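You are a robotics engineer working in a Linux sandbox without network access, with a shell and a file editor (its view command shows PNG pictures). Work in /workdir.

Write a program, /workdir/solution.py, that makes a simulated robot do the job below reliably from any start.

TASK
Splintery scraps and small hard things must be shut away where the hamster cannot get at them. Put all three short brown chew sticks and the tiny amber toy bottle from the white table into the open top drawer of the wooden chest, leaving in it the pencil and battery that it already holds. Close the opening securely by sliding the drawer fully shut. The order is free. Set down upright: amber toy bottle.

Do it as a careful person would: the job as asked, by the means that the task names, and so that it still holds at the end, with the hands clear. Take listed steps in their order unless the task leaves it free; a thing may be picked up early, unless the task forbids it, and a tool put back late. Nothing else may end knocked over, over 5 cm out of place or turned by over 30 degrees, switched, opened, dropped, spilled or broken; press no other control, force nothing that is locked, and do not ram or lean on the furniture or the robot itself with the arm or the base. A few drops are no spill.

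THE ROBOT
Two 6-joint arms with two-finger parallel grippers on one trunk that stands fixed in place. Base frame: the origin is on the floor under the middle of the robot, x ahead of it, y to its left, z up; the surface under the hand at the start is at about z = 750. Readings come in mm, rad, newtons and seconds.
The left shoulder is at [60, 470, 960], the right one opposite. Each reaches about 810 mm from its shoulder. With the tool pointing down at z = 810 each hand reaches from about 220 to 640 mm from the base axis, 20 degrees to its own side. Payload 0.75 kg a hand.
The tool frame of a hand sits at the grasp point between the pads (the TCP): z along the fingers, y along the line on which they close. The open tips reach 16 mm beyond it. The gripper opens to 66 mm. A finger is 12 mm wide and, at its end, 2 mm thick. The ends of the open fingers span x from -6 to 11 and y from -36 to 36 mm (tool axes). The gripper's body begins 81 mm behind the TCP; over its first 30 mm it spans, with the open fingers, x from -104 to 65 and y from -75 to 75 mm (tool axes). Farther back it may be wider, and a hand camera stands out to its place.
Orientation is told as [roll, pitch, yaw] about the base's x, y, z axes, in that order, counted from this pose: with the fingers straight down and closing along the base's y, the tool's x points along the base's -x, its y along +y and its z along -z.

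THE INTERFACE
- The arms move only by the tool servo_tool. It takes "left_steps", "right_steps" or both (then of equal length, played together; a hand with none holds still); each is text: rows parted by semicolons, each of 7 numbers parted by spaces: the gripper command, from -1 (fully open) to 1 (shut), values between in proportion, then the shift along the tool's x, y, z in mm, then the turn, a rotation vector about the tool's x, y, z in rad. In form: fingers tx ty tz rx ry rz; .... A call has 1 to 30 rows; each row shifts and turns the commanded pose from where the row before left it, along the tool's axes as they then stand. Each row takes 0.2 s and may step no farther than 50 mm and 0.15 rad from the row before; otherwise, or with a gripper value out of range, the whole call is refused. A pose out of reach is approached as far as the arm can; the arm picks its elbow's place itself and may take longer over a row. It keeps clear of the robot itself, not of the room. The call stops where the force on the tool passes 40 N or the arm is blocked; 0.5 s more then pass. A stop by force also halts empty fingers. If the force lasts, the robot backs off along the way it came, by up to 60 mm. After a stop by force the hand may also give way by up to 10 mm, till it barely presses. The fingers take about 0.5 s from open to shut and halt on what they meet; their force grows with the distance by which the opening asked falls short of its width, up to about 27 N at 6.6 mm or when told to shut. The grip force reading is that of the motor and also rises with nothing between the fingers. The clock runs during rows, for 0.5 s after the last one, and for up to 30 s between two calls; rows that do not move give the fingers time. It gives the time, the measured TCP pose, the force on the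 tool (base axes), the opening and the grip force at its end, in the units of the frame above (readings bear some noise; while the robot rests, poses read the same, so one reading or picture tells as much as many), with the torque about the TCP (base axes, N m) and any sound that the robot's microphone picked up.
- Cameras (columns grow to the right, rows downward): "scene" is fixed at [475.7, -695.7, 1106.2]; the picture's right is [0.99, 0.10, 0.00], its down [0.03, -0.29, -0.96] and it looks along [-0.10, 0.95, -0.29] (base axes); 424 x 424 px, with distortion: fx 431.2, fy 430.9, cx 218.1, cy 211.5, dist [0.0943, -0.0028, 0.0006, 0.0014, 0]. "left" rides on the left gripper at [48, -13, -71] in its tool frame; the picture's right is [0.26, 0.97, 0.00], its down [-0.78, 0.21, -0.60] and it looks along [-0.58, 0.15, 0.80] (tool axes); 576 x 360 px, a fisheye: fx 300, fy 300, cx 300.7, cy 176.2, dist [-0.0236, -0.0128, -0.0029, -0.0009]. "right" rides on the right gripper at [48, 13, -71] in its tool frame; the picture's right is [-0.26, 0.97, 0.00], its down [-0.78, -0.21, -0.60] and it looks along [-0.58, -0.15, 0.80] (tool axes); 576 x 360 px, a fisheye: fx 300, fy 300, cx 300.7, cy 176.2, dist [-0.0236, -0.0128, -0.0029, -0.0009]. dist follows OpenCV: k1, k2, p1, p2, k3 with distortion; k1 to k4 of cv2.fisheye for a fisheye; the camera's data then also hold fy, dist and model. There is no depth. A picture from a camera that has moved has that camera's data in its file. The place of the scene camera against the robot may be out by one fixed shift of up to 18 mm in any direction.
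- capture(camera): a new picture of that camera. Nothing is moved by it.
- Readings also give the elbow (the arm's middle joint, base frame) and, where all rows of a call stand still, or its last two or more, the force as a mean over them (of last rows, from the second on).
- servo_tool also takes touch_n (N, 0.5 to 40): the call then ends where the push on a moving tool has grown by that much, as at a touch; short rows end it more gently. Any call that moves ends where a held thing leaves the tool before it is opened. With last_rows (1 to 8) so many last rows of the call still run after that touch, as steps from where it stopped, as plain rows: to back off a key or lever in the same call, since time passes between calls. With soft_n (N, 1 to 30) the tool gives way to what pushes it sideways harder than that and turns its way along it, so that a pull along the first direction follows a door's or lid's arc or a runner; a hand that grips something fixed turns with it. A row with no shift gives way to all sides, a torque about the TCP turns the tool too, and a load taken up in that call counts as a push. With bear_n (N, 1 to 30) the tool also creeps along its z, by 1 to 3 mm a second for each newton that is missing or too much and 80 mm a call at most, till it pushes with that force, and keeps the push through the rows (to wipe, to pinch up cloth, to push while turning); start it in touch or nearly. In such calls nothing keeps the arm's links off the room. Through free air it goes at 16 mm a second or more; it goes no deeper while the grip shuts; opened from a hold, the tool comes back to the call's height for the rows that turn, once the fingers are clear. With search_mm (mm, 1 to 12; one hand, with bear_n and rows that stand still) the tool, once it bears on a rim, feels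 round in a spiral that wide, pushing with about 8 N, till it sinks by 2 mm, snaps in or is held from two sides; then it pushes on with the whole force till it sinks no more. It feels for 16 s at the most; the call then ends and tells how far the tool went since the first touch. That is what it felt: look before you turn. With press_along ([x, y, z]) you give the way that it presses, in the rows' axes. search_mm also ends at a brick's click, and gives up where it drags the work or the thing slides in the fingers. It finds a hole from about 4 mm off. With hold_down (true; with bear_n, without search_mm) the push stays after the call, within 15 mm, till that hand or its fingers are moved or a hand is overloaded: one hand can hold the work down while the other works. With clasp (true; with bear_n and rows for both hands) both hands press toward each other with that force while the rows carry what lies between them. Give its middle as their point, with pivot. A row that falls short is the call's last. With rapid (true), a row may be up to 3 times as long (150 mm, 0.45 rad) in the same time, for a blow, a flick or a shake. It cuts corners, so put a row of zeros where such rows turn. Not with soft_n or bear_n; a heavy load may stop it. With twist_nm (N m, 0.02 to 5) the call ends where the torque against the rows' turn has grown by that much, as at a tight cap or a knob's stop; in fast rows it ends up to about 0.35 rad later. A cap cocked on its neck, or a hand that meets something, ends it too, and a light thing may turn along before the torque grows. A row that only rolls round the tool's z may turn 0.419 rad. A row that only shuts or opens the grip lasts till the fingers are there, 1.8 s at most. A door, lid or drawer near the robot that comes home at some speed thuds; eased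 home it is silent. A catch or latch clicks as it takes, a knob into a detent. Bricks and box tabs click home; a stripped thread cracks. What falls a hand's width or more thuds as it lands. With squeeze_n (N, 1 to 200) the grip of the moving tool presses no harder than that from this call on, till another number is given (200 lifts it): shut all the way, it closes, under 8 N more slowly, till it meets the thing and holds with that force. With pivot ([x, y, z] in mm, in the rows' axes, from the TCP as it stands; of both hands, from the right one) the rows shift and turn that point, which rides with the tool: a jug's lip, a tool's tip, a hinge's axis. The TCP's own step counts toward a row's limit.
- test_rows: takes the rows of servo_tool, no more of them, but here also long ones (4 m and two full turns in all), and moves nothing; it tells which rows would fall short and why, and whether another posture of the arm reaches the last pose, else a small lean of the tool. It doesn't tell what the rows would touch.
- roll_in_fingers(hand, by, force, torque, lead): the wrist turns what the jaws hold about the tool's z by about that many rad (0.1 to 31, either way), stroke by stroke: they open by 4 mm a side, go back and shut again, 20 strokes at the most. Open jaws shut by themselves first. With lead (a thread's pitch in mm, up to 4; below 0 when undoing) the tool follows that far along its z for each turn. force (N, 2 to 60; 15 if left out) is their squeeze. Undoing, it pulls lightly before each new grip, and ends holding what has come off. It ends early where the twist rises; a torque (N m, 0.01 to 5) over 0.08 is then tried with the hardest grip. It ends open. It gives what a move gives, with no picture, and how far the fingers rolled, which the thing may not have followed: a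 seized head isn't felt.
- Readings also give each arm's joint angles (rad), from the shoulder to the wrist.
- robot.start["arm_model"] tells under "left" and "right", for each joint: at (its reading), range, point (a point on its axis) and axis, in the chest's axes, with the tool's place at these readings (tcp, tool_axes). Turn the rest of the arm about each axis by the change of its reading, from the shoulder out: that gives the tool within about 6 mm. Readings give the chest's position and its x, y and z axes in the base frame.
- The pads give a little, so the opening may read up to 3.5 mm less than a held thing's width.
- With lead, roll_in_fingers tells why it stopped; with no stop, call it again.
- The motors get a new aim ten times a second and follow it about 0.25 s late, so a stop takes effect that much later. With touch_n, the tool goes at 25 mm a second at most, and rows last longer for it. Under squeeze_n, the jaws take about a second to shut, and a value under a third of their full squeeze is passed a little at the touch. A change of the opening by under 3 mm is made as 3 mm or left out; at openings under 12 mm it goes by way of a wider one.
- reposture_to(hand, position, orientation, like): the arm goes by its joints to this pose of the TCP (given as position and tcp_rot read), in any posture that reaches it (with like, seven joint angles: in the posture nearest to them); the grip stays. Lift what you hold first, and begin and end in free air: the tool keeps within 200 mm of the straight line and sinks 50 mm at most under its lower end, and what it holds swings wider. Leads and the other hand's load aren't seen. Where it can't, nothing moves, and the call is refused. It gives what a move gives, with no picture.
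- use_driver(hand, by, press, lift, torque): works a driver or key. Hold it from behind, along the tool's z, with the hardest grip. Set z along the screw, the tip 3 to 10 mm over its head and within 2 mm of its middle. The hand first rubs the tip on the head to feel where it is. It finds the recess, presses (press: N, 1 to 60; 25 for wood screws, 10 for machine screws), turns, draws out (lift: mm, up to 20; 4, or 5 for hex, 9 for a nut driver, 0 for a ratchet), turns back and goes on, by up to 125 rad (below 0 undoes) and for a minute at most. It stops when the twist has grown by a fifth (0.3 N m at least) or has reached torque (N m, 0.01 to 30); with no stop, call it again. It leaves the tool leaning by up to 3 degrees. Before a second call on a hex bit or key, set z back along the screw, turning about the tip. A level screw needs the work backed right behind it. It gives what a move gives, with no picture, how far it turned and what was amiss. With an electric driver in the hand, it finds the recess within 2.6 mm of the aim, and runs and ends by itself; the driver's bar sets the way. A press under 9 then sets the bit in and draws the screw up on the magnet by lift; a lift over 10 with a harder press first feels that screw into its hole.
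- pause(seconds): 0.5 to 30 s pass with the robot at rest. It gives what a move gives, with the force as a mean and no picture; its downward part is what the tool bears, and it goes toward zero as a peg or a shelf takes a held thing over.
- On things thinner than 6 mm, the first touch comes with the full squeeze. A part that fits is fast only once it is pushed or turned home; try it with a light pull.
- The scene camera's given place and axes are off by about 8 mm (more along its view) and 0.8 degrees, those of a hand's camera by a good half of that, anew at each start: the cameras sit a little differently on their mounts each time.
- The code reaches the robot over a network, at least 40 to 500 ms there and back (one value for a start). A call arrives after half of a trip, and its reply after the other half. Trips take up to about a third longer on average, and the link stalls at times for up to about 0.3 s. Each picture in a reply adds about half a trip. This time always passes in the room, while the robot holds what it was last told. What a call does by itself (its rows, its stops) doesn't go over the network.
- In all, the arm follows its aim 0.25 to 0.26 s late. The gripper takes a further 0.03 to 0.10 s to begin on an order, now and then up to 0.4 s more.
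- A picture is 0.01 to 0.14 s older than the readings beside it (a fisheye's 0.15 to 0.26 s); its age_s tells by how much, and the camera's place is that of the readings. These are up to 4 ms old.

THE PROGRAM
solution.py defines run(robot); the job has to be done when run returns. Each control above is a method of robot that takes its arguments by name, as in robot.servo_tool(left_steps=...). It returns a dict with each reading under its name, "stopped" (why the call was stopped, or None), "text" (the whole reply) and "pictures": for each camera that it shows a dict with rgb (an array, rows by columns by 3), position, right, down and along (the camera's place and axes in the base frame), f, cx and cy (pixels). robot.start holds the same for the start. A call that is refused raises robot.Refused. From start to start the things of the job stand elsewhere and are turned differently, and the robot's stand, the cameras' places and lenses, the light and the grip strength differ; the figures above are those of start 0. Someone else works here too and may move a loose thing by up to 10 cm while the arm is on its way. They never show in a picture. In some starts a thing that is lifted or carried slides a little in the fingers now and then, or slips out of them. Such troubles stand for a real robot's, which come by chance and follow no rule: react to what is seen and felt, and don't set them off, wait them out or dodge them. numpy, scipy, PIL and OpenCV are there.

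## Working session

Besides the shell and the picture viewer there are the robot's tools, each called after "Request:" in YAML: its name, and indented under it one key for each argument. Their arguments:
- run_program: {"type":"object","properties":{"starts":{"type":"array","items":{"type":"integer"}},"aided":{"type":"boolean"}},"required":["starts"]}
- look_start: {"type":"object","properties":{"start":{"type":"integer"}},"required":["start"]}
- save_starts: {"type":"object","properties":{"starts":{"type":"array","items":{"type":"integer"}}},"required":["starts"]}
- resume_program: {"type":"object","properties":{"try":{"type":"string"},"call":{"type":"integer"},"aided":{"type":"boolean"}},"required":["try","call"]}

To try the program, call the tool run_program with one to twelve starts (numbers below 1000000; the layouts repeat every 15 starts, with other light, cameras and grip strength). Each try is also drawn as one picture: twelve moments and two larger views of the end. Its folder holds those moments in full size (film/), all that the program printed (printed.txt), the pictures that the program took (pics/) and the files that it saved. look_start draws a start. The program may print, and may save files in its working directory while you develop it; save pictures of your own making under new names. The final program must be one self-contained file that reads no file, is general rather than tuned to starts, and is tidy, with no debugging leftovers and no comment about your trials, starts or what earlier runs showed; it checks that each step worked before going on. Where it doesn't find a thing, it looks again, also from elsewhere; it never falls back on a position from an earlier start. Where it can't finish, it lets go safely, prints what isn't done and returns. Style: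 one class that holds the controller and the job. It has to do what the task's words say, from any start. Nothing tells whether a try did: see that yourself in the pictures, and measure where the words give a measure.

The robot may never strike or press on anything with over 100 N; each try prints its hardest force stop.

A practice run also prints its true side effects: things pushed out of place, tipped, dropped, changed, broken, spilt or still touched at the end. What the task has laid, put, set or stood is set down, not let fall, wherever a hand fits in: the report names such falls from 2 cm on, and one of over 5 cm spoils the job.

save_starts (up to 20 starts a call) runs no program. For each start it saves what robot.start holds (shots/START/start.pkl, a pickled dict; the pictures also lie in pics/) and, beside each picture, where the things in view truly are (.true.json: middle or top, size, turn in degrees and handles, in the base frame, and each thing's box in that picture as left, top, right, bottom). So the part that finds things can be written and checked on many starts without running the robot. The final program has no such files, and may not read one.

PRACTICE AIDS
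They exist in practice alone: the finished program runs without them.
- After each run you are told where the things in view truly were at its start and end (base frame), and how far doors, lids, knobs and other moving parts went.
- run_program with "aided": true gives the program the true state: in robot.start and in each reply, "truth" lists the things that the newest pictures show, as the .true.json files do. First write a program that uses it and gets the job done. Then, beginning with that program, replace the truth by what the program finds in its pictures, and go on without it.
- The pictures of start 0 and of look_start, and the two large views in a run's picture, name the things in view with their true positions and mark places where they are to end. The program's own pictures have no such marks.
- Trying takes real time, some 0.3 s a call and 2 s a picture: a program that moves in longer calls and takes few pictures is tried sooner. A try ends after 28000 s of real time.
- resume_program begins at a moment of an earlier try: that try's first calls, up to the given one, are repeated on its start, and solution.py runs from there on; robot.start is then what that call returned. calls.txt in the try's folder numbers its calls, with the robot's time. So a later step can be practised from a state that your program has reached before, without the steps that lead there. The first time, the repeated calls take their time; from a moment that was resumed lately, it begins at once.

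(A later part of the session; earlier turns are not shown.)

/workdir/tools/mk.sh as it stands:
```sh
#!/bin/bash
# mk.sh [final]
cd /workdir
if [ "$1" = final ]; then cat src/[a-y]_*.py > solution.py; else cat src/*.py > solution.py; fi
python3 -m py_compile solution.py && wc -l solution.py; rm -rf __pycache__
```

Request:
run_program:
  starts: [77,86,87,88,89,90,95,98,99]

```text
start 77: the program ran to its end; ended at 7 s after 4 calls; force stops 0; side effects: none; picture: runs/020_start77/film.png
truly, at the start (base frame, mm): chew stick middle [334.0, -120.0, 755.0], turned -123.0 degrees; top right craft chest drawer inside top [573.0, 256.0, 790.0], turned -90.0 degrees; chew stick middle [507.0, -82.0, 755.0], turned 130.0 degrees; chew stick middle [624.0, -64.0, 755.0], turned 129.0 degrees; amber toy bottle middle [378.0, -111.0, 766.0], turned -147.0 degrees; top right craft chest drawer middle [519.0, 256.0, 805.0], slid to 340.0 (shut 0.0, open 343.0); pencil middle [544.0, 259.0, 794.0], turned -73.0 degrees; teaspoon middle [580.0, -170.0, 757.0], turned 5.0 degrees; feed bowl middle [560.0, -260.0, 767.0], turned -90.0 degrees
truly, at the end (base frame, mm): chew stick middle [334.0, -120.0, 755.0], turned -123.0 degrees; top right craft chest drawer inside top [573.0, 256.0, 790.0], turned -90.0 degrees; chew stick middle [507.0, -82.0, 755.0], turned 130.0 degrees; chew stick middle [624.0, -64.0, 755.0], turned 129.0 degrees; amber toy bottle middle [378.0, -111.0, 766.0], turned -147.0 degrees; top right craft chest drawer middle [519.0, 256.0, 805.0], slid to 340.0 (shut 0.0, open 343.0); carrot cube middle [527.0, -482.0, 767.0], turned 73.0 degrees; pumpkin seed middle [520.0, -438.0, 763.0], turned -54.0 degrees; food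 pellet middle [525.0, -530.0, 768.0], turned -87.0 degrees; apple piece middle [523.0, -403.0, 767.0], turned 72.0 degrees; apple piece middle [558.0, -462.0, 767.0], turned -84.0 degrees; food pellet middle [566.0, -507.0, 768.0], turned -34.0 degrees; broccoli floret middle [558.0, -539.0, 768.0], turned -59.0 degrees; wooden board middle [565.0, -470.0, 756.0], turned -88.0 degrees; pencil middle [544.0, 259.0, 794.0], turned -73.0 degrees; bamboo feeding tongs middle [571.0, -340.0, 754.0], turned -90.0 degrees
truly, parts that move: top right craft chest drawer slides from 0 (shut) to 343 (open) mm: 340 at the start, 340 to 340 on the way, 340 at the end; tongs arm turns from 0 (shut) to 8 (open) degrees: -0 at the start, -0 to -0 on the way, -0 at the end
ne 878, in look_at
    return self.look(hand)
           ~~~~~~~~~^^^^^^
  File "solution.py", line 1254, in g
    r = f(self, *a, **k); after(self, r, *a, **k); return r
                          ~~~~~^^^^^^^^^^^^^^^^^^
  File "solution.py", line 1260, in <lambda>
    wrap('look', lambda j, v, h: say(T(j), 'look', h, v.position.round(), *['%s%s%d%s' % (t.shape[0], t.level[0], t.sighted, terr(j, t)) for t in getattr(v, 'things', [])], '/', len(j.things)))
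                                                      ^^^^^^^^^^
AttributeError: 'types.SimpleNamespace' object has no attribute 'position'

start 86: the program ran to its end; ended at 7 s after 4 calls; force stops 0; side effects: none; picture: runs/020_start86/film.png
truly, at the start (base frame, mm): chew stick middle [345.0, -58.0, 755.0], turned -55.0 degrees; top right craft chest drawer inside top [573.0, 256.0, 790.0], turned -90.0 degrees; chew stick middle [555.0, -98.0, 755.0], turned 132.0 degrees; chew stick middle [489.0, -93.0, 755.0], turned -83.0 degrees; amber toy bottle middle [350.0, -111.0, 766.0], turned -11.0 degrees; top right craft chest drawer middle [519.0, 256.0, 805.0], slid to 340.0 (shut 0.0, open 343.0); pencil middle [544.0, 259.0, 794.0], turned -73.0 degrees; aa battery middle [645.0, 244.0, 797.0], turned -70.0 degrees; feed bowl middle [560.0, -260.0, 767.0], turned -90.0 degrees; teaspoon middle [580.0, -170.0, 757.0], turned 5.0 degrees; bamboo feeding tongs middle [571.0, -340.0, 754.0], turned -90.0 degrees; tongs arm middle [572.0, -329.0, 754.0], turned to -0.0 degrees (shut 0.0, open 8.0); kitchen scale tare button middle [674.0, -255.0, 769.0], slid to -0.0 (shut 0.0, open 2.0)
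truly, at the end (base frame, mm): chew stick middle [345.0, -58.0, 755.0], turned -55.0 degrees; top right craft chest drawer inside top [573.0, 256.0, 790.0], turned -90.0 degrees; chew stick middle [555.0, -98.0, 755.0], turned 132.0 degrees; chew stick middle [489.0, -93.0, 755.0], turned -83.0 degrees; amber toy bottle middle [350.0, -111.0, 766.0], turned -11.0 degrees; top right craft chest drawer middle [519.0, 256.0, 805.0], slid to 340.0 (shut 0.0, open 343.0); pencil middle [544.0, 259.0, 794.0], turned -73.0 degrees; pumpkin seed middle [521.0, -438.0, 763.0], turned -54.0 degrees; carrot cube middle [527.0, -482.0, 767.0], turned 73.0 degrees; apple piece middle [523.0, -403.0, 767.0], turned 72.0 degrees; food pellet middle [525.0, -530.0, 768.0], turned -87.0 degrees; apple piece middle [558.0, -462.0, 767.0], turned -84.0 degrees; aa battery middle [645.0, 244.0, 797.0], turned -70.0 degrees; food pellet middle [566.0, -507.0, 768.0], turned -34.0 degrees; broccoli floret middle [558.0, -539.0, 768.0], turned -59.0 degrees; wooden board middle [565.0, -470.0, 756.0], turned -88.0 degrees
truly, parts that move: top right craft chest drawer slides from 0 (shut) to 343 (open) mm: 340 at the start, 340 to 340 on the way, 340 at the end; tongs arm turns from 0 (shut) to 8 (open) degrees: -0 at the start, -0 to -0 on the way, -0 at the end; kitchen scale tare button slides from 0 (shut) to 2 (open) mm: -0 at the start, -0 to -0 on the way, -0 at the end
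ne 878, in look_at
    return self.look(hand)
           ~~~~~~~~~^^^^^^
  File "solution.py", line 1254, in g
    r = f(self, *a, **k); after(self, r, *a, **k); return r
                          ~~~~~^^^^^^^^^^^^^^^^^^
  File "solution.py", line 1260, in <lambda>
    wrap('look', lambda j, v, h: say(T(j), 'look', h, v.position.round(), *['%s%s%d%s' % (t.shape[0], t.level[0], t.sighted, terr(j, t)) for t in getattr(v, 'things', [])], '/', len(j.things)))
                                                      ^^^^^^^^^^
AttributeError: 'types.SimpleNamespace' object has no attribute 'position'

start 87: the program ran to its end; ended at 5 s after 4 calls; force stops 0; side effects: none; picture: runs/020_start87/film.png
truly, at the start (base frame, mm): chew stick middle [259.0, -174.0, 755.0], turned -59.0 degrees; top right craft chest drawer inside top [573.0, 156.0, 790.0], turned -90.0 degrees; chew stick middle [465.0, -216.0, 755.0], turned -64.0 degrees; chew stick middle [600.0, -116.0, 755.0], turned -4.0 degrees; amber toy bottle middle [303.0, -122.0, 766.0], turned -55.0 degrees; top right craft chest drawer middle [519.0, 156.0, 805.0], slid to 340.0 (shut 0.0, open 343.0); pencil middle [544.0, 159.0, 794.0], turned -73.0 degrees; feed bowl middle [560.0, -360.0, 767.0], turned -90.0 degrees; teaspoon middle [580.0, -270.0, 757.0], turned 5.0 degrees; aa battery middle [645.0, 144.0, 797.0], turned -70.0 degrees; bamboo feeding tongs middle [571.0, -440.0, 754.0], turned -90.0 degrees; tongs arm middle [572.0, -429.0, 754.0], turned to -0.0 degrees (shut 0.0, open 8.0); apple piece middle [523.0, -503.0, 767.0], turned 72.0 degrees; kitchen scale tare button middle [674.0, -355.0, 769.0], slid to -0.0 (shut 0.0, open 2.0)
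truly, at the end (base frame, mm): chew stick middle [259.0, -174.0, 755.0], turned -59.0 degrees; top right craft chest drawer inside top [573.0, 156.0, 790.0], turned -90.0 degrees; chew stick middle [465.0, -216.0, 755.0], turned -64.0 degrees; chew stick middle [600.0, -116.0, 755.0], turned -4.0 degrees; amber toy bottle middle [303.0, -122.0, 766.0], turned -55.0 degrees; top right craft chest drawer middle [519.0, 156.0, 805.0], slid to 340.0 (shut 0.0, open 343.0); pencil middle [544.0, 159.0, 794.0], turned -73.0 degrees; apple piece middle [523.0, -503.0, 767.0], turned 72.0 degrees; carrot cube middle [527.0, -582.0, 767.0], turned 73.0 degrees; bamboo feeding tongs middle [571.0, -440.0, 754.0], turned -90.0 degrees; food pellet middle [525.0, -630.0, 768.0], turned -87.0 degrees; apple piece middle [558.0, -562.0, 767.0], turned -84.0 degrees; tongs arm middle [572.0, -429.0, 754.0], turned to -0.0 degrees (shut 0.0, open 8.0); feed bowl middle [560.0, -360.0, 767.0], turned -90.0 degrees; wooden board middle [565.0, -570.0, 756.0], turned -88.0 degrees; food pellet middle [566.0, -607.0, 768.0], turned -34.0 degrees
truly, parts that move: top right craft chest drawer slides from 0 (shut) to 343 (open) mm: 340 at the start, 340 to 340 on the way, 340 at the end; tongs arm turns from 0 (shut) to 8 (open) degrees: -0 at the start, -0 to -0 on the way, -0 at the end; kitchen scale tare button slides from 0 (shut) to 2 (open) mm: -0 at the start, -0 to -0 on the way, -0 at the end
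ne 878, in look_at
    return self.look(hand)
           ~~~~~~~~~^^^^^^
  File "solution.py", line 1254, in g
    r = f(self, *a, **k); after(self, r, *a, **k); return r
                          ~~~~~^^^^^^^^^^^^^^^^^^
  File "solution.py", line 1260, in <lambda>
    wrap('look', lambda j, v, h: say(T(j), 'look', h, v.position.round(), *['%s%s%d%s' % (t.shape[0], t.level[0], t.sighted, terr(j, t)) for t in getattr(v, 'things', [])], '/', len(j.things)))
                                                      ^^^^^^^^^^
AttributeError: 'types.SimpleNamespace' object has no attribute 'position'

start 88: the program ran to its end; ended at 7 s after 4 calls; force stops 0; side effects: none; picture: runs/020_start88/film.png
truly, at the start (base frame, mm): chew stick middle [334.0, -178.0, 755.0], turned -111.0 degrees; top right craft chest drawer inside top [573.0, 156.0, 790.0], turned -90.0 degrees; chew stick middle [603.0, -182.0, 755.0], turned -137.0 degrees; chew stick middle [481.0, -198.0, 755.0], turned 112.0 degrees; amber toy bottle middle [425.0, -251.0, 766.0], turned -88.0 degrees; top right craft chest drawer middle [519.0, 156.0, 805.0], slid to 340.0 (shut 0.0, open 343.0); pencil middle [544.0, 159.0, 794.0], turned -73.0 degrees; teaspoon middle [580.0, -270.0, 757.0], turned 5.0 degrees; feed bowl middle [560.0, -360.0, 767.0], turned -90.0 degrees; bamboo feeding tongs middle [571.0, -440.0, 754.0], turned -90.0 degrees; tongs arm middle [572.0, -429.0, 754.0], turned to -0.0 degrees (shut 0.0, open 8.0); aa battery middle [645.0, 144.0, 797.0], turned -70.0 degrees; kitchen scale tare button middle [674.0, -355.0, 769.0], slid to -0.0 (shut 0.0, open 2.0); apple piece middle [523.0, -503.0, 767.0], turned 72.0 degrees; pumpkin seed middle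 [573.0, -511.0, 763.0], turned -7.0 degrees; pumpkin seed middle [520.0, -538.0, 763.0], turned -54.0 degrees
truly, at the end (base frame, mm): chew stick middle [334.0, -178.0, 755.0], turned -111.0 degrees; top right craft chest drawer inside top [573.0, 156.0, 790.0], turned -90.0 degrees; chew stick middle [603.0, -182.0, 755.0], turned -137.0 degrees; chew stick middle [481.0, -198.0, 755.0], turned 112.0 degrees; amber toy bottle middle [425.0, -251.0, 766.0], turned -88.0 degrees; top right craft chest drawer middle [519.0, 156.0, 805.0], slid to 340.0 (shut 0.0, open 343.0); apple piece middle [523.0, -503.0, 767.0], turned 72.0 degrees; pencil middle [544.0, 159.0, 794.0], turned -73.0 degrees; carrot cube middle [527.0, -582.0, 767.0], turned 73.0 degrees; bamboo feeding tongs middle [571.0, -440.0, 754.0], turned -90.0 degrees; apple piece middle [558.0, -562.0, 767.0], turned -84.0 degrees; food pellet middle [525.0, -630.0, 768.0], turned -87.0 degrees; pumpkin seed middle [573.0, -511.0, 763.0], turned -7.0 degrees; feed bowl middle [560.0, -360.0, 767.0], turned -90.0 degrees; tongs arm middle [572.0, -429.0, 754.0], turned to -0.0 degrees (shut 0.0, open 8.0); wooden board middle [565.0, -570.0, 756.0], turned -88.0 degrees
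truly, parts that move: top right craft chest drawer slides from 0 (shut) to 343 (open) mm: 340 at the start, 340 to 340 on the way, 340 at the end; tongs arm turns from 0 (shut) to 8 (open) degrees: -0 at the start, -0 to -0 on the way, -0 at the end; kitchen scale tare button slides from 0 (shut) to 2 (open) mm: -0 at the start, -0 to -0 on the way, -0 at the end
ne 878, in look_at
    return self.look(hand)
           ~~~~~~~~~^^^^^^
  File "solution.py", line 1254, in g
    r = f(self, *a, **k); after(self, r, *a, **k); return r
                          ~~~~~^^^^^^^^^^^^^^^^^^
  File "solution.py", line 1260, in <lambda>
    wrap('look', lambda j, v, h: say(T(j), 'look', h, v.position.round(), *['%s%s%d%s' % (t.shape[0], t.level[0], t.sighted, terr(j, t)) for t in getattr(v, 'things', [])], '/', len(j.things)))
                                                      ^^^^^^^^^^
AttributeError: 'types.SimpleNamespace' object has no attribute 'position'

start 89: the program ran to its end; ended at 7 s after 4 calls; force stops 0; side effects: none; picture: runs/020_start89/film.png
truly, at the start (base frame, mm): chew stick middle [381.0, -22.0, 755.0], turned 143.0 degrees; top right craft chest drawer inside top [573.0, 256.0, 790.0], turned -90.0 degrees; chew stick middle [517.0, -26.0, 755.0], turned 7.0 degrees; chew stick middle [572.0, -95.0, 755.0], turned 8.0 degrees; amber toy bottle middle [406.0, -148.0, 766.0], turned -107.0 degrees; top right craft chest drawer middle [519.0, 256.0, 805.0], slid to 340.0 (shut 0.0, open 343.0); pencil middle [544.0, 259.0, 794.0], turned -73.0 degrees; aa battery middle [645.0, 244.0, 797.0], turned -70.0 degrees; feed bowl middle [560.0, -260.0, 767.0], turned -90.0 degrees; teaspoon middle [580.0, -170.0, 757.0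], turned 5.0 degrees
truly, at the end (base frame, mm): chew stick middle [381.0, -22.0, 755.0], turned 143.0 degrees; top right craft chest drawer inside top [573.0, 256.0, 790.0], turned -90.0 degrees; chew stick middle [517.0, -26.0, 755.0], turned 7.0 degrees; chew stick middle [572.0, -95.0, 755.0], turned 8.0 degrees; amber toy bottle middle [406.0, -148.0, 766.0], turned -107.0 degrees; top right craft chest drawer middle [519.0, 256.0, 805.0], slid to 340.0 (shut 0.0, open 343.0); pencil middle [544.0, 259.0, 794.0], turned -73.0 degrees; carrot cube middle [527.0, -482.0, 767.0], turned 73.0 degrees; pumpkin seed middle [520.0, -438.0, 763.0], turned -54.0 degrees; food pellet middle [525.0, -530.0, 768.0], turned -87.0 degrees; apple piece middle [523.0, -403.0, 767.0], turned 72.0 degrees; apple piece middle [558.0, -462.0, 767.0], turned -84.0 degrees; food pellet middle [566.0, -507.0, 768.0], turned -34.0 degrees; broccoli floret middle [558.0, -539.0, 768.0], turned -59.0 degrees; aa battery middle [645.0, 244.0, 797.0], turned -70.0 degrees; wooden board middle [565.0, -470.0, 756.0], turned -88.0 degrees
truly, parts that move: top right craft chest drawer slides from 0 (shut) to 343 (open) mm: 340 at the start, 340 to 340 on the way, 340 at the end; tongs arm turns from 0 (shut) to 8 (open) degrees: -0 at the start, -0 to -0 on the way, -0 at the end
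ne 878, in look_at
    return self.look(hand)
           ~~~~~~~~~^^^^^^
  File "solution.py", line 1254, in g
    r = f(self, *a, **k); after(self, r, *a, **k); return r
                          ~~~~~^^^^^^^^^^^^^^^^^^
  File "solution.py", line 1260, in <lambda>
    wrap('look', lambda j, v, h: say(T(j), 'look', h, v.position.round(), *['%s%s%d%s' % (t.shape[0], t.level[0], t.sighted, terr(j, t)) for t in getattr(v, 'things', [])], '/', len(j.things)))
                                                      ^^^^^^^^^^
AttributeError: 'types.SimpleNamespace' object has no attribute 'position'

start 90: the program ran to its end; ended at 6 s after 4 calls; force stops 0; side effects: none; picture: runs/020_start90/film.png
truly, at the start (base frame, mm): chew stick middle [430.0, -114.0, 755.0], turned 6.0 degrees; top right craft chest drawer inside top [623.0, 256.0, 790.0], turned -90.0 degrees; chew stick middle [577.0, -101.0, 755.0], turned 4.0 degrees; chew stick middle [567.0, -25.0, 755.0], turned 152.0 degrees; amber toy bottle middle [483.0, -168.0, 766.0], turned -9.0 degrees; top right craft chest drawer middle [569.0, 256.0, 805.0], slid to 340.0 (shut 0.0, open 343.0); pencil middle [594.0, 259.0, 794.0], turned -73.0 degrees
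truly, at the end (base frame, mm): chew stick middle [430.0, -114.0, 755.0], turned 6.0 degrees; top right craft chest drawer inside top [623.0, 256.0, 790.0], turned -90.0 degrees; amber toy bottle middle [483.0, -168.0, 766.0], turned -9.0 degrees; top right craft chest drawer middle [569.0, 256.0, 805.0], slid to 340.0 (shut 0.0, open 343.0); pencil middle [594.0, 259.0, 794.0], turned -73.0 degrees; carrot cube middle [577.0, -482.0, 767.0], turned 73.0 degrees; food pellet middle [575.0, -530.0, 768.0], turned -87.0 degrees; apple piece middle [573.0, -403.0, 767.0], turned 72.0 degrees; apple piece middle [608.0, -462.0, 767.0], turned -84.0 degrees; broccoli floret middle [608.0, -539.0, 768.0], turned -59.0 degrees; food pellet middle [616.0, -507.0, 768.0], turned -34.0 degrees; wooden board middle [615.0, -470.0, 756.0], turned -88.0 degrees; carrot mini sushi middle [585.0, -654.0, 765.0], turned -56.0 degrees; bamboo feeding tongs middle [621.0, -340.0, 754.0], turned -90.0 degrees; egg mini sushi middle [583.0, -686.0, 765.0], turned -105.0 degrees; food pellet middle [654.0, -476.0, 768.0], turned 71.0 degrees
truly, parts that move: top right craft chest drawer slides from 0 (shut) to 343 (open) mm: 340 at the start, 340 to 340 on the way, 340 at the end; tongs arm turns from 0 (shut) to 8 (open) degrees: -0 at the start, -0 to -0 on the way, -0 at the end
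ne 878, in look_at
    return self.look(hand)
           ~~~~~~~~~^^^^^^
  File "solution.py", line 1254, in g
    r = f(self, *a, **k); after(self, r, *a, **k); return r
                          ~~~~~^^^^^^^^^^^^^^^^^^
  File "solution.py", line 1260, in <lambda>
    wrap('look', lambda j, v, h: say(T(j), 'look', h, v.position.round(), *['%s%s%d%s' % (t.shape[0], t.level[0], t.sighted, terr(j, t)) for t in getattr(v, 'things', [])], '/', len(j.things)))
                                                      ^^^^^^^^^^
AttributeError: 'types.SimpleNamespace' object has no attribute 'position'

start 95: the program ran to its end; ended at 5 s after 4 calls; force stops 0; side effects: none; picture: runs/020_start95/film.png
truly, at the start (base frame, mm): chew stick middle [266.0, -300.0, 755.0], turned 78.0 degrees; top right craft chest drawer inside top [473.0, 56.0, 790.0], turned -90.0 degrees; chew stick middle [377.0, -275.0, 755.0], turned -121.0 degrees; chew stick middle [595.0, -282.0, 755.0], turned 175.0 degrees; amber toy bottle middle [336.0, -389.0, 766.0], turned 80.0 degrees; top right craft chest drawer middle [419.0, 56.0, 805.0], slid to 340.0 (shut 0.0, open 343.0); feed bowl middle [460.0, -460.0, 767.0], turned -90.0 degrees; teaspoon middle [480.0, -370.0, 757.0], turned 5.0 degrees; bamboo feeding tongs middle [471.0, -540.0, 754.0], turned -90.0 degrees; tongs arm middle [472.0, -529.0, 754.0], turned to -0.0 degrees (shut 0.0, open 8.0); apple piece middle [423.0, -603.0, 767.0], turned 72.0 degrees; pencil middle [444.0, 59.0, 794.0], turned -73.0 degrees; kitchen scale tare button middle [574.0, -455.0, 769.0], slid to -0.0 (shut 0.0, open 2.0); pumpkin seed middle [473.0, -610.0, 763.0], turned -7.0 degrees; pumpkin seed middle [507.0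, -592.0, 763.0], turned -6.0 degrees; pumpkin seed middle [421.0, -638.0, 763.0], turned -54.0 degrees
truly, at the end (base frame, mm): chew stick middle [266.0, -300.0, 755.0], turned 78.0 degrees; top right craft chest drawer inside top [473.0, 56.0, 790.0], turned -90.0 degrees; chew stick middle [377.0, -275.0, 755.0], turned -121.0 degrees; chew stick middle [595.0, -282.0, 755.0], turned 175.0 degrees; amber toy bottle middle [336.0, -389.0, 766.0], turned 80.0 degrees; top right craft chest drawer middle [419.0, 56.0, 805.0], slid to 340.0 (shut 0.0, open 343.0); pencil middle [444.0, 59.0, 794.0], turned -73.0 degrees; feed bowl middle [460.0, -460.0, 767.0], turned -90.0 degrees; apple piece middle [423.0, -603.0, 767.0], turned 72.0 degrees; bamboo feeding tongs middle [471.0, -540.0, 754.0], turned -90.0 degrees; tongs arm middle [472.0, -529.0, 754.0], turned to -0.0 degrees (shut 0.0, open 8.0); pumpkin seed middle [421.0, -638.0, 763.0], turned -54.0 degrees; pumpkin seed middle [473.0, -610.0, 763.0], turned -7.0 degrees; teaspoon middle [480.0, -370.0, 757.0], turned 5.0 degrees; apple piece middle [458.0, -662.0, 767.0], turned -84.0 degrees; aa battery middle [545.0, 44.0, 797.0], turned -70.0 degrees
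truly, parts that move: top right craft chest drawer slides from 0 (shut) to 343 (open) mm: 340 at the start, 340 to 340 on the way, 340 at the end; tongs arm turns from 0 (shut) to 8 (open) degrees: -0 at the start, -0 to -0 on the way, -0 at the end; kitchen scale tare button slides from 0 (shut) to 2 (open) mm: -0 at the start, -0 to -0 on the way, -0 at the end
ne 878, in look_at
    return self.look(hand)
           ~~~~~~~~~^^^^^^
  File "solution.py", line 1254, in g
    r = f(self, *a, **k); after(self, r, *a, **k); return r
                          ~~~~~^^^^^^^^^^^^^^^^^^
  File "solution.py", line 1260, in <lambda>
    wrap('look', lambda j, v, h: say(T(j), 'look', h, v.position.round(), *['%s%s%d%s' % (t.shape[0], t.level[0], t.sighted, terr(j, t)) for t in getattr(v, 'things', [])], '/', len(j.things)))
                                                      ^^^^^^^^^^
AttributeError: 'types.SimpleNamespace' object has no attribute 'position'

start 98: the program ran to its end; ended at 5 s after 4 calls; force stops 0; side effects: none; picture: runs/020_start98/film.png
truly, at the start (base frame, mm): chew stick middle [446.0, -236.0, 755.0], turned -91.0 degrees; top right craft chest drawer inside top [523.0, 106.0, 790.0], turned -90.0 degrees; chew stick middle [342.0, -301.0, 755.0], turned -58.0 degrees; chew stick middle [621.0, -196.0, 755.0], turned -44.0 degrees; amber toy bottle middle [439.0, -309.0, 766.0], turned 80.0 degrees; top right craft chest drawer middle [469.0, 106.0, 805.0], slid to 340.0 (shut 0.0, open 343.0); pencil middle [494.0, 109.0, 794.0], turned -73.0 degrees; feed bowl middle [510.0, -410.0, 767.0], turned -90.0 degrees; teaspoon middle [530.0, -320.0, 757.0], turned 5.0 degrees; bamboo feeding tongs middle [521.0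, -490.0, 754.0], turned -90.0 degrees; tongs arm middle [522.0, -479.0, 754.0], turned to -0.0 degrees (shut 0.0, open 8.0); aa battery middle [595.0, 94.0, 797.0], turned -70.0 degrees; kitchen scale tare button middle [624.0, -405.0, 769.0], slid to -0.0 (shut 0.0, open 2.0); apple piece middle [473.0, -553.0, 767.0], turned 72.0 degrees; pumpkin seed middle [557.0, -542.0, 763.0], turned -6.0 degrees; pumpkin seed middle [523.0, -560.0, 763.0], turned -7.0 degrees
truly, at the end (base frame, mm): chew stick middle [446.0, -236.0, 755.0], turned -91.0 degrees; top right craft chest drawer inside top [523.0, 106.0, 790.0], turned -90.0 degrees; chew stick middle [342.0, -301.0, 755.0], turned -58.0 degrees; chew stick middle [621.0, -196.0, 755.0], turned -44.0 degrees; amber toy bottle middle [439.0, -309.0, 766.0], turned 80.0 degrees; top right craft chest drawer middle [469.0, 106.0, 805.0], slid to 340.0 (shut 0.0, open 343.0); pencil middle [494.0, 109.0, 794.0], turned -73.0 degrees; apple piece middle [473.0, -553.0, 767.0], turned 72.0 degrees; pumpkin seed middle [471.0, -588.0, 763.0], turned -54.0 degrees; bamboo feeding tongs middle [521.0, -490.0, 754.0], turned -90.0 degrees; feed bowl middle [510.0, -410.0, 767.0], turned -90.0 degrees; tongs arm middle [522.0, -479.0, 754.0], turned to -0.0 degrees (shut 0.0, open 8.0); carrot cube middle [477.0, -632.0, 767.0], turned 73.0 degrees; aa battery middle [595.0, 94.0, 797.0], turned -70.0 degrees; apple piece middle [508.0, -612.0, 767.0], turned -84.0 degrees; pumpkin seed middle [557.0, -542.0, 763.0], turned -6.0 degrees
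truly, parts that move: top right craft chest drawer slides from 0 (shut) to 343 (open) mm: 340 at the start, 340 to 340 on the way, 340 at the end; tongs arm turns from 0 (shut) to 8 (open) degrees: -0 at the start, -0 to -0 on the way, -0 at the end; kitchen scale tare button slides from 0 (shut) to 2 (open) mm: -0 at the start, -0 to -0 on the way, -0 at the end
ne 878, in look_at
    return self.look(hand)
           ~~~~~~~~~^^^^^^
  File "solution.py", line 1254, in g
    r = f(self, *a, **k); after(self, r, *a, **k); return r
                          ~~~~~^^^^^^^^^^^^^^^^^^
  File "solution.py", line 1260, in <lambda>
    wrap('look', lambda j, v, h: say(T(j), 'look', h, v.position.round(), *['%s%s%d%s' % (t.shape[0], t.level[0], t.sighted, terr(j, t)) for t in getattr(v, 'things', [])], '/', len(j.things)))
                                                      ^^^^^^^^^^
AttributeError: 'types.SimpleNamespace' object has no attribute 'position'

start 99: the program ran to its end; ended at 8 s after 4 calls; force stops 0; side effects: none; picture: runs/020_start99/film.png
truly, at the start (base frame, mm): chew stick middle [306.0, 131.0, 755.0], turned 8.0 degrees; top right craft chest drawer inside top [623.0, 506.0, 790.0], turned -90.0 degrees; chew stick middle [479.0, 114.0, 755.0], turned 3.0 degrees; chew stick middle [536.0, 162.0, 755.0], turned -21.0 degrees; amber toy bottle middle [442.0, 35.0, 766.0], turned -116.0 degrees; top right craft chest drawer middle [569.0, 506.0, 805.0], slid to 340.0 (shut 0.0, open 343.0); pencil middle [594.0, 509.0, 794.0], turned -73.0 degrees; feed bowl middle [610.0, -10.0, 767.0], turned -90.0 degrees; bamboo feeding tongs middle [621.0, -90.0, 754.0], turned -90.0 degrees; apple piece middle [573.0, -153.0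, 767.0], turned 72.0 degrees; tongs arm middle [622.0, -79.0, 754.0], turned to -0.0 degrees (shut 0.0, open 8.0); aa battery middle [695.0, 494.0, 797.0], turned -70.0 degrees; teaspoon middle [630.0, 80.0, 757.0], turned 5.0 degrees; pumpkin seed middle [571.0, -188.0, 763.0], turned -54.0 degrees; pumpkin seed middle [623.0, -160.0, 763.0], turned -7.0 degrees; carrot cube middle [577.0, -232.0, 767.0], turned 73.0 degrees
truly, at the end (base frame, mm): chew stick middle [306.0, 131.0, 755.0], turned 8.0 degrees; top right craft chest drawer inside top [623.0, 506.0, 790.0], turned -90.0 degrees; chew stick middle [479.0, 114.0, 755.0], turned 3.0 degrees; chew stick middle [536.0, 162.0, 755.0], turned -21.0 degrees; amber toy bottle middle [442.0, 35.0, 766.0], turned -116.0 degrees; top right craft chest drawer middle [569.0, 506.0, 805.0], slid to 340.0 (shut 0.0, open 343.0); pencil middle [594.0, 509.0, 794.0], turned -73.0 degrees; mini sushi roll middle [582.0, -468.0, 765.0], turned -69.0 degrees; egg mini sushi middle [583.0, -436.0, 765.0], turned -105.0 degrees; carrot cube middle [584.0, -503.0, 765.0], turned -93.0 degrees; carrot mini sushi middle [585.0, -404.0, 765.0], turned -56.0 degrees; aa battery middle [695.0, 494.0, 797.0], turned -70.0 degrees; mini sushi roll middle [612.0, -481.0, 765.0], turned -114.0 degrees; egg mini sushi middle [613.0, -449.0, 765.0], turned -96.0 degrees; carrot cube middle [612.0, -510.0, 765.0], turned -109.0 degrees; carrot mini sushi middle [610.0, -416.0, 765.0], turned -101.0 degrees
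truly, parts that move: top right craft chest drawer slides from 0 (shut) to 343 (open) mm: 340 at the start, 340 to 340 on the way, 340 at the end; tongs arm turns from 0 (shut) to 8 (open) degrees: -0 at the start, -0 to -0 on the way, -0 at the end
ne 878, in look_at
    return self.look(hand)
           ~~~~~~~~~^^^^^^
  File "solution.py", line 1254, in g
    r = f(self, *a, **k); after(self, r, *a, **k); return r
                          ~~~~~^^^^^^^^^^^^^^^^^^
  File "solution.py", line 1260, in <lambda>
    wrap('look', lambda j, v, h: say(T(j), 'look', h, v.position.round(), *['%s%s%d%s' % (t.shape[0], t.level[0], t.sighted, terr(j, t)) for t in getattr(v, 'things', [])], '/', len(j.things)))
                                                      ^^^^^^^^^^
AttributeError: 'types.SimpleNamespace' object has no attribute 'position'
```

```bash
cd /workdir; sed -i "s/h, v.position.round(), \*/h, j.camera(v, j.estimate[0])[0].round(), */" src/z_dev.py; tools/mk.sh; rm -rf runs/020_*
```

```text
1278 solution.py
```

Request:
run_program:
  starts: [77]

```text
start 77: the program ran to its end; ended at 632 s after 422 calls; force stops 0; side effects: none; picture: runs/021_start77/film.png
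truly, at the start (base frame, mm): chew stick middle [334.0, -120.0, 755.0], turned -123.0 degrees; top right craft chest drawer inside top [573.0, 256.0, 790.0], turned -90.0 degrees; chew stick middle [507.0, -82.0, 755.0], turned 130.0 degrees; chew stick middle [624.0, -64.0, 755.0], turned 129.0 degrees; amber toy bottle middle [378.0, -111.0, 766.0], turned -147.0 degrees; top right craft chest drawer middle [519.0, 256.0, 805.0], slid to 340.0 (shut 0.0, open 343.0); pencil middle [544.0, 259.0, 794.0], turned -73.0 degrees; teaspoon middle [580.0, -170.0, 757.0], turned 5.0 degrees; feed bowl middle [560.0, -260.0, 767.0], turned -90.0 degrees
truly, at the end (base frame, mm): chew stick middle [803.0, 179.0, 796.0], turned -136.0 degrees; chew stick middle [863.0, 177.0, 796.0], turned -91.0 degrees; chew stick middle [824.0, 332.0, 796.0], turned -60.0 degrees; amber toy bottle middle [819.0, 280.0, 807.0], turned 37.0 degrees; top right craft chest drawer middle [859.0, 256.0, 805.0], slid to -0.0 (shut 0.0, open 343.0); carrot cube middle [527.0, -482.0, 767.0], turned 73.0 degrees; food pellet middle [525.0, -530.0, 768.0], turned -87.0 degrees; apple piece middle [523.0, -403.0, 767.0], turned 72.0 degrees; apple piece middle [558.0, -462.0, 767.0], turned -84.0 degrees; food pellet middle [566.0, -507.0, 768.0], turned -34.0 degrees; broccoli floret middle [558.0, -539.0, 768.0], turned -59.0 degrees; wooden board middle [565.0, -470.0, 756.0], turned -88.0 degrees; bamboo feeding tongs middle [571.0, -340.0, 754.0], turned -90.0 degrees; carrot mini sushi middle [535.0, -654.0, 765.0], turned -56.0 degrees; food pellet middle [604.0, -477.0, 768.0], turned 71.0 degrees; carrot cube middle [606.0, -436.0, 768.0], turned -55.0 degrees
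truly, parts that move: top right craft chest drawer slides from 0 (shut) to 343 (open) mm: 340 at the start, -0 to 340 on the way, -0 at the end; tongs arm turns from 0 (shut) to 8 (open) degrees: -0 at the start, -0 to -0 on the way, -0 at the end; kitchen scale tare button slides from 0 (shut) to 2 (open) mm: -0 at the start, -0 to -0 on the way, -0 at the end; second right craft chest drawer slides from 0 (shut) to 343 (open) mm: 0 at the start, 0 to 0 on the way, 0 at the end; third right craft chest drawer slides from 0 (shut) to 343 (open) mm: 0 at the start, 0 to 0 on the way, 0 at the end; top left craft chest drawer slides from 0 (shut) to 343 (open) mm: 0 at the start, 0 to 0 on the way, 0 at the end; second left craft chest drawer slides from 0 (shut) to 343 (open) mm: 0 at the start, 0 to 0 on the way, 0 at the end
Done: everything is in the drawer, and it is shut.
```

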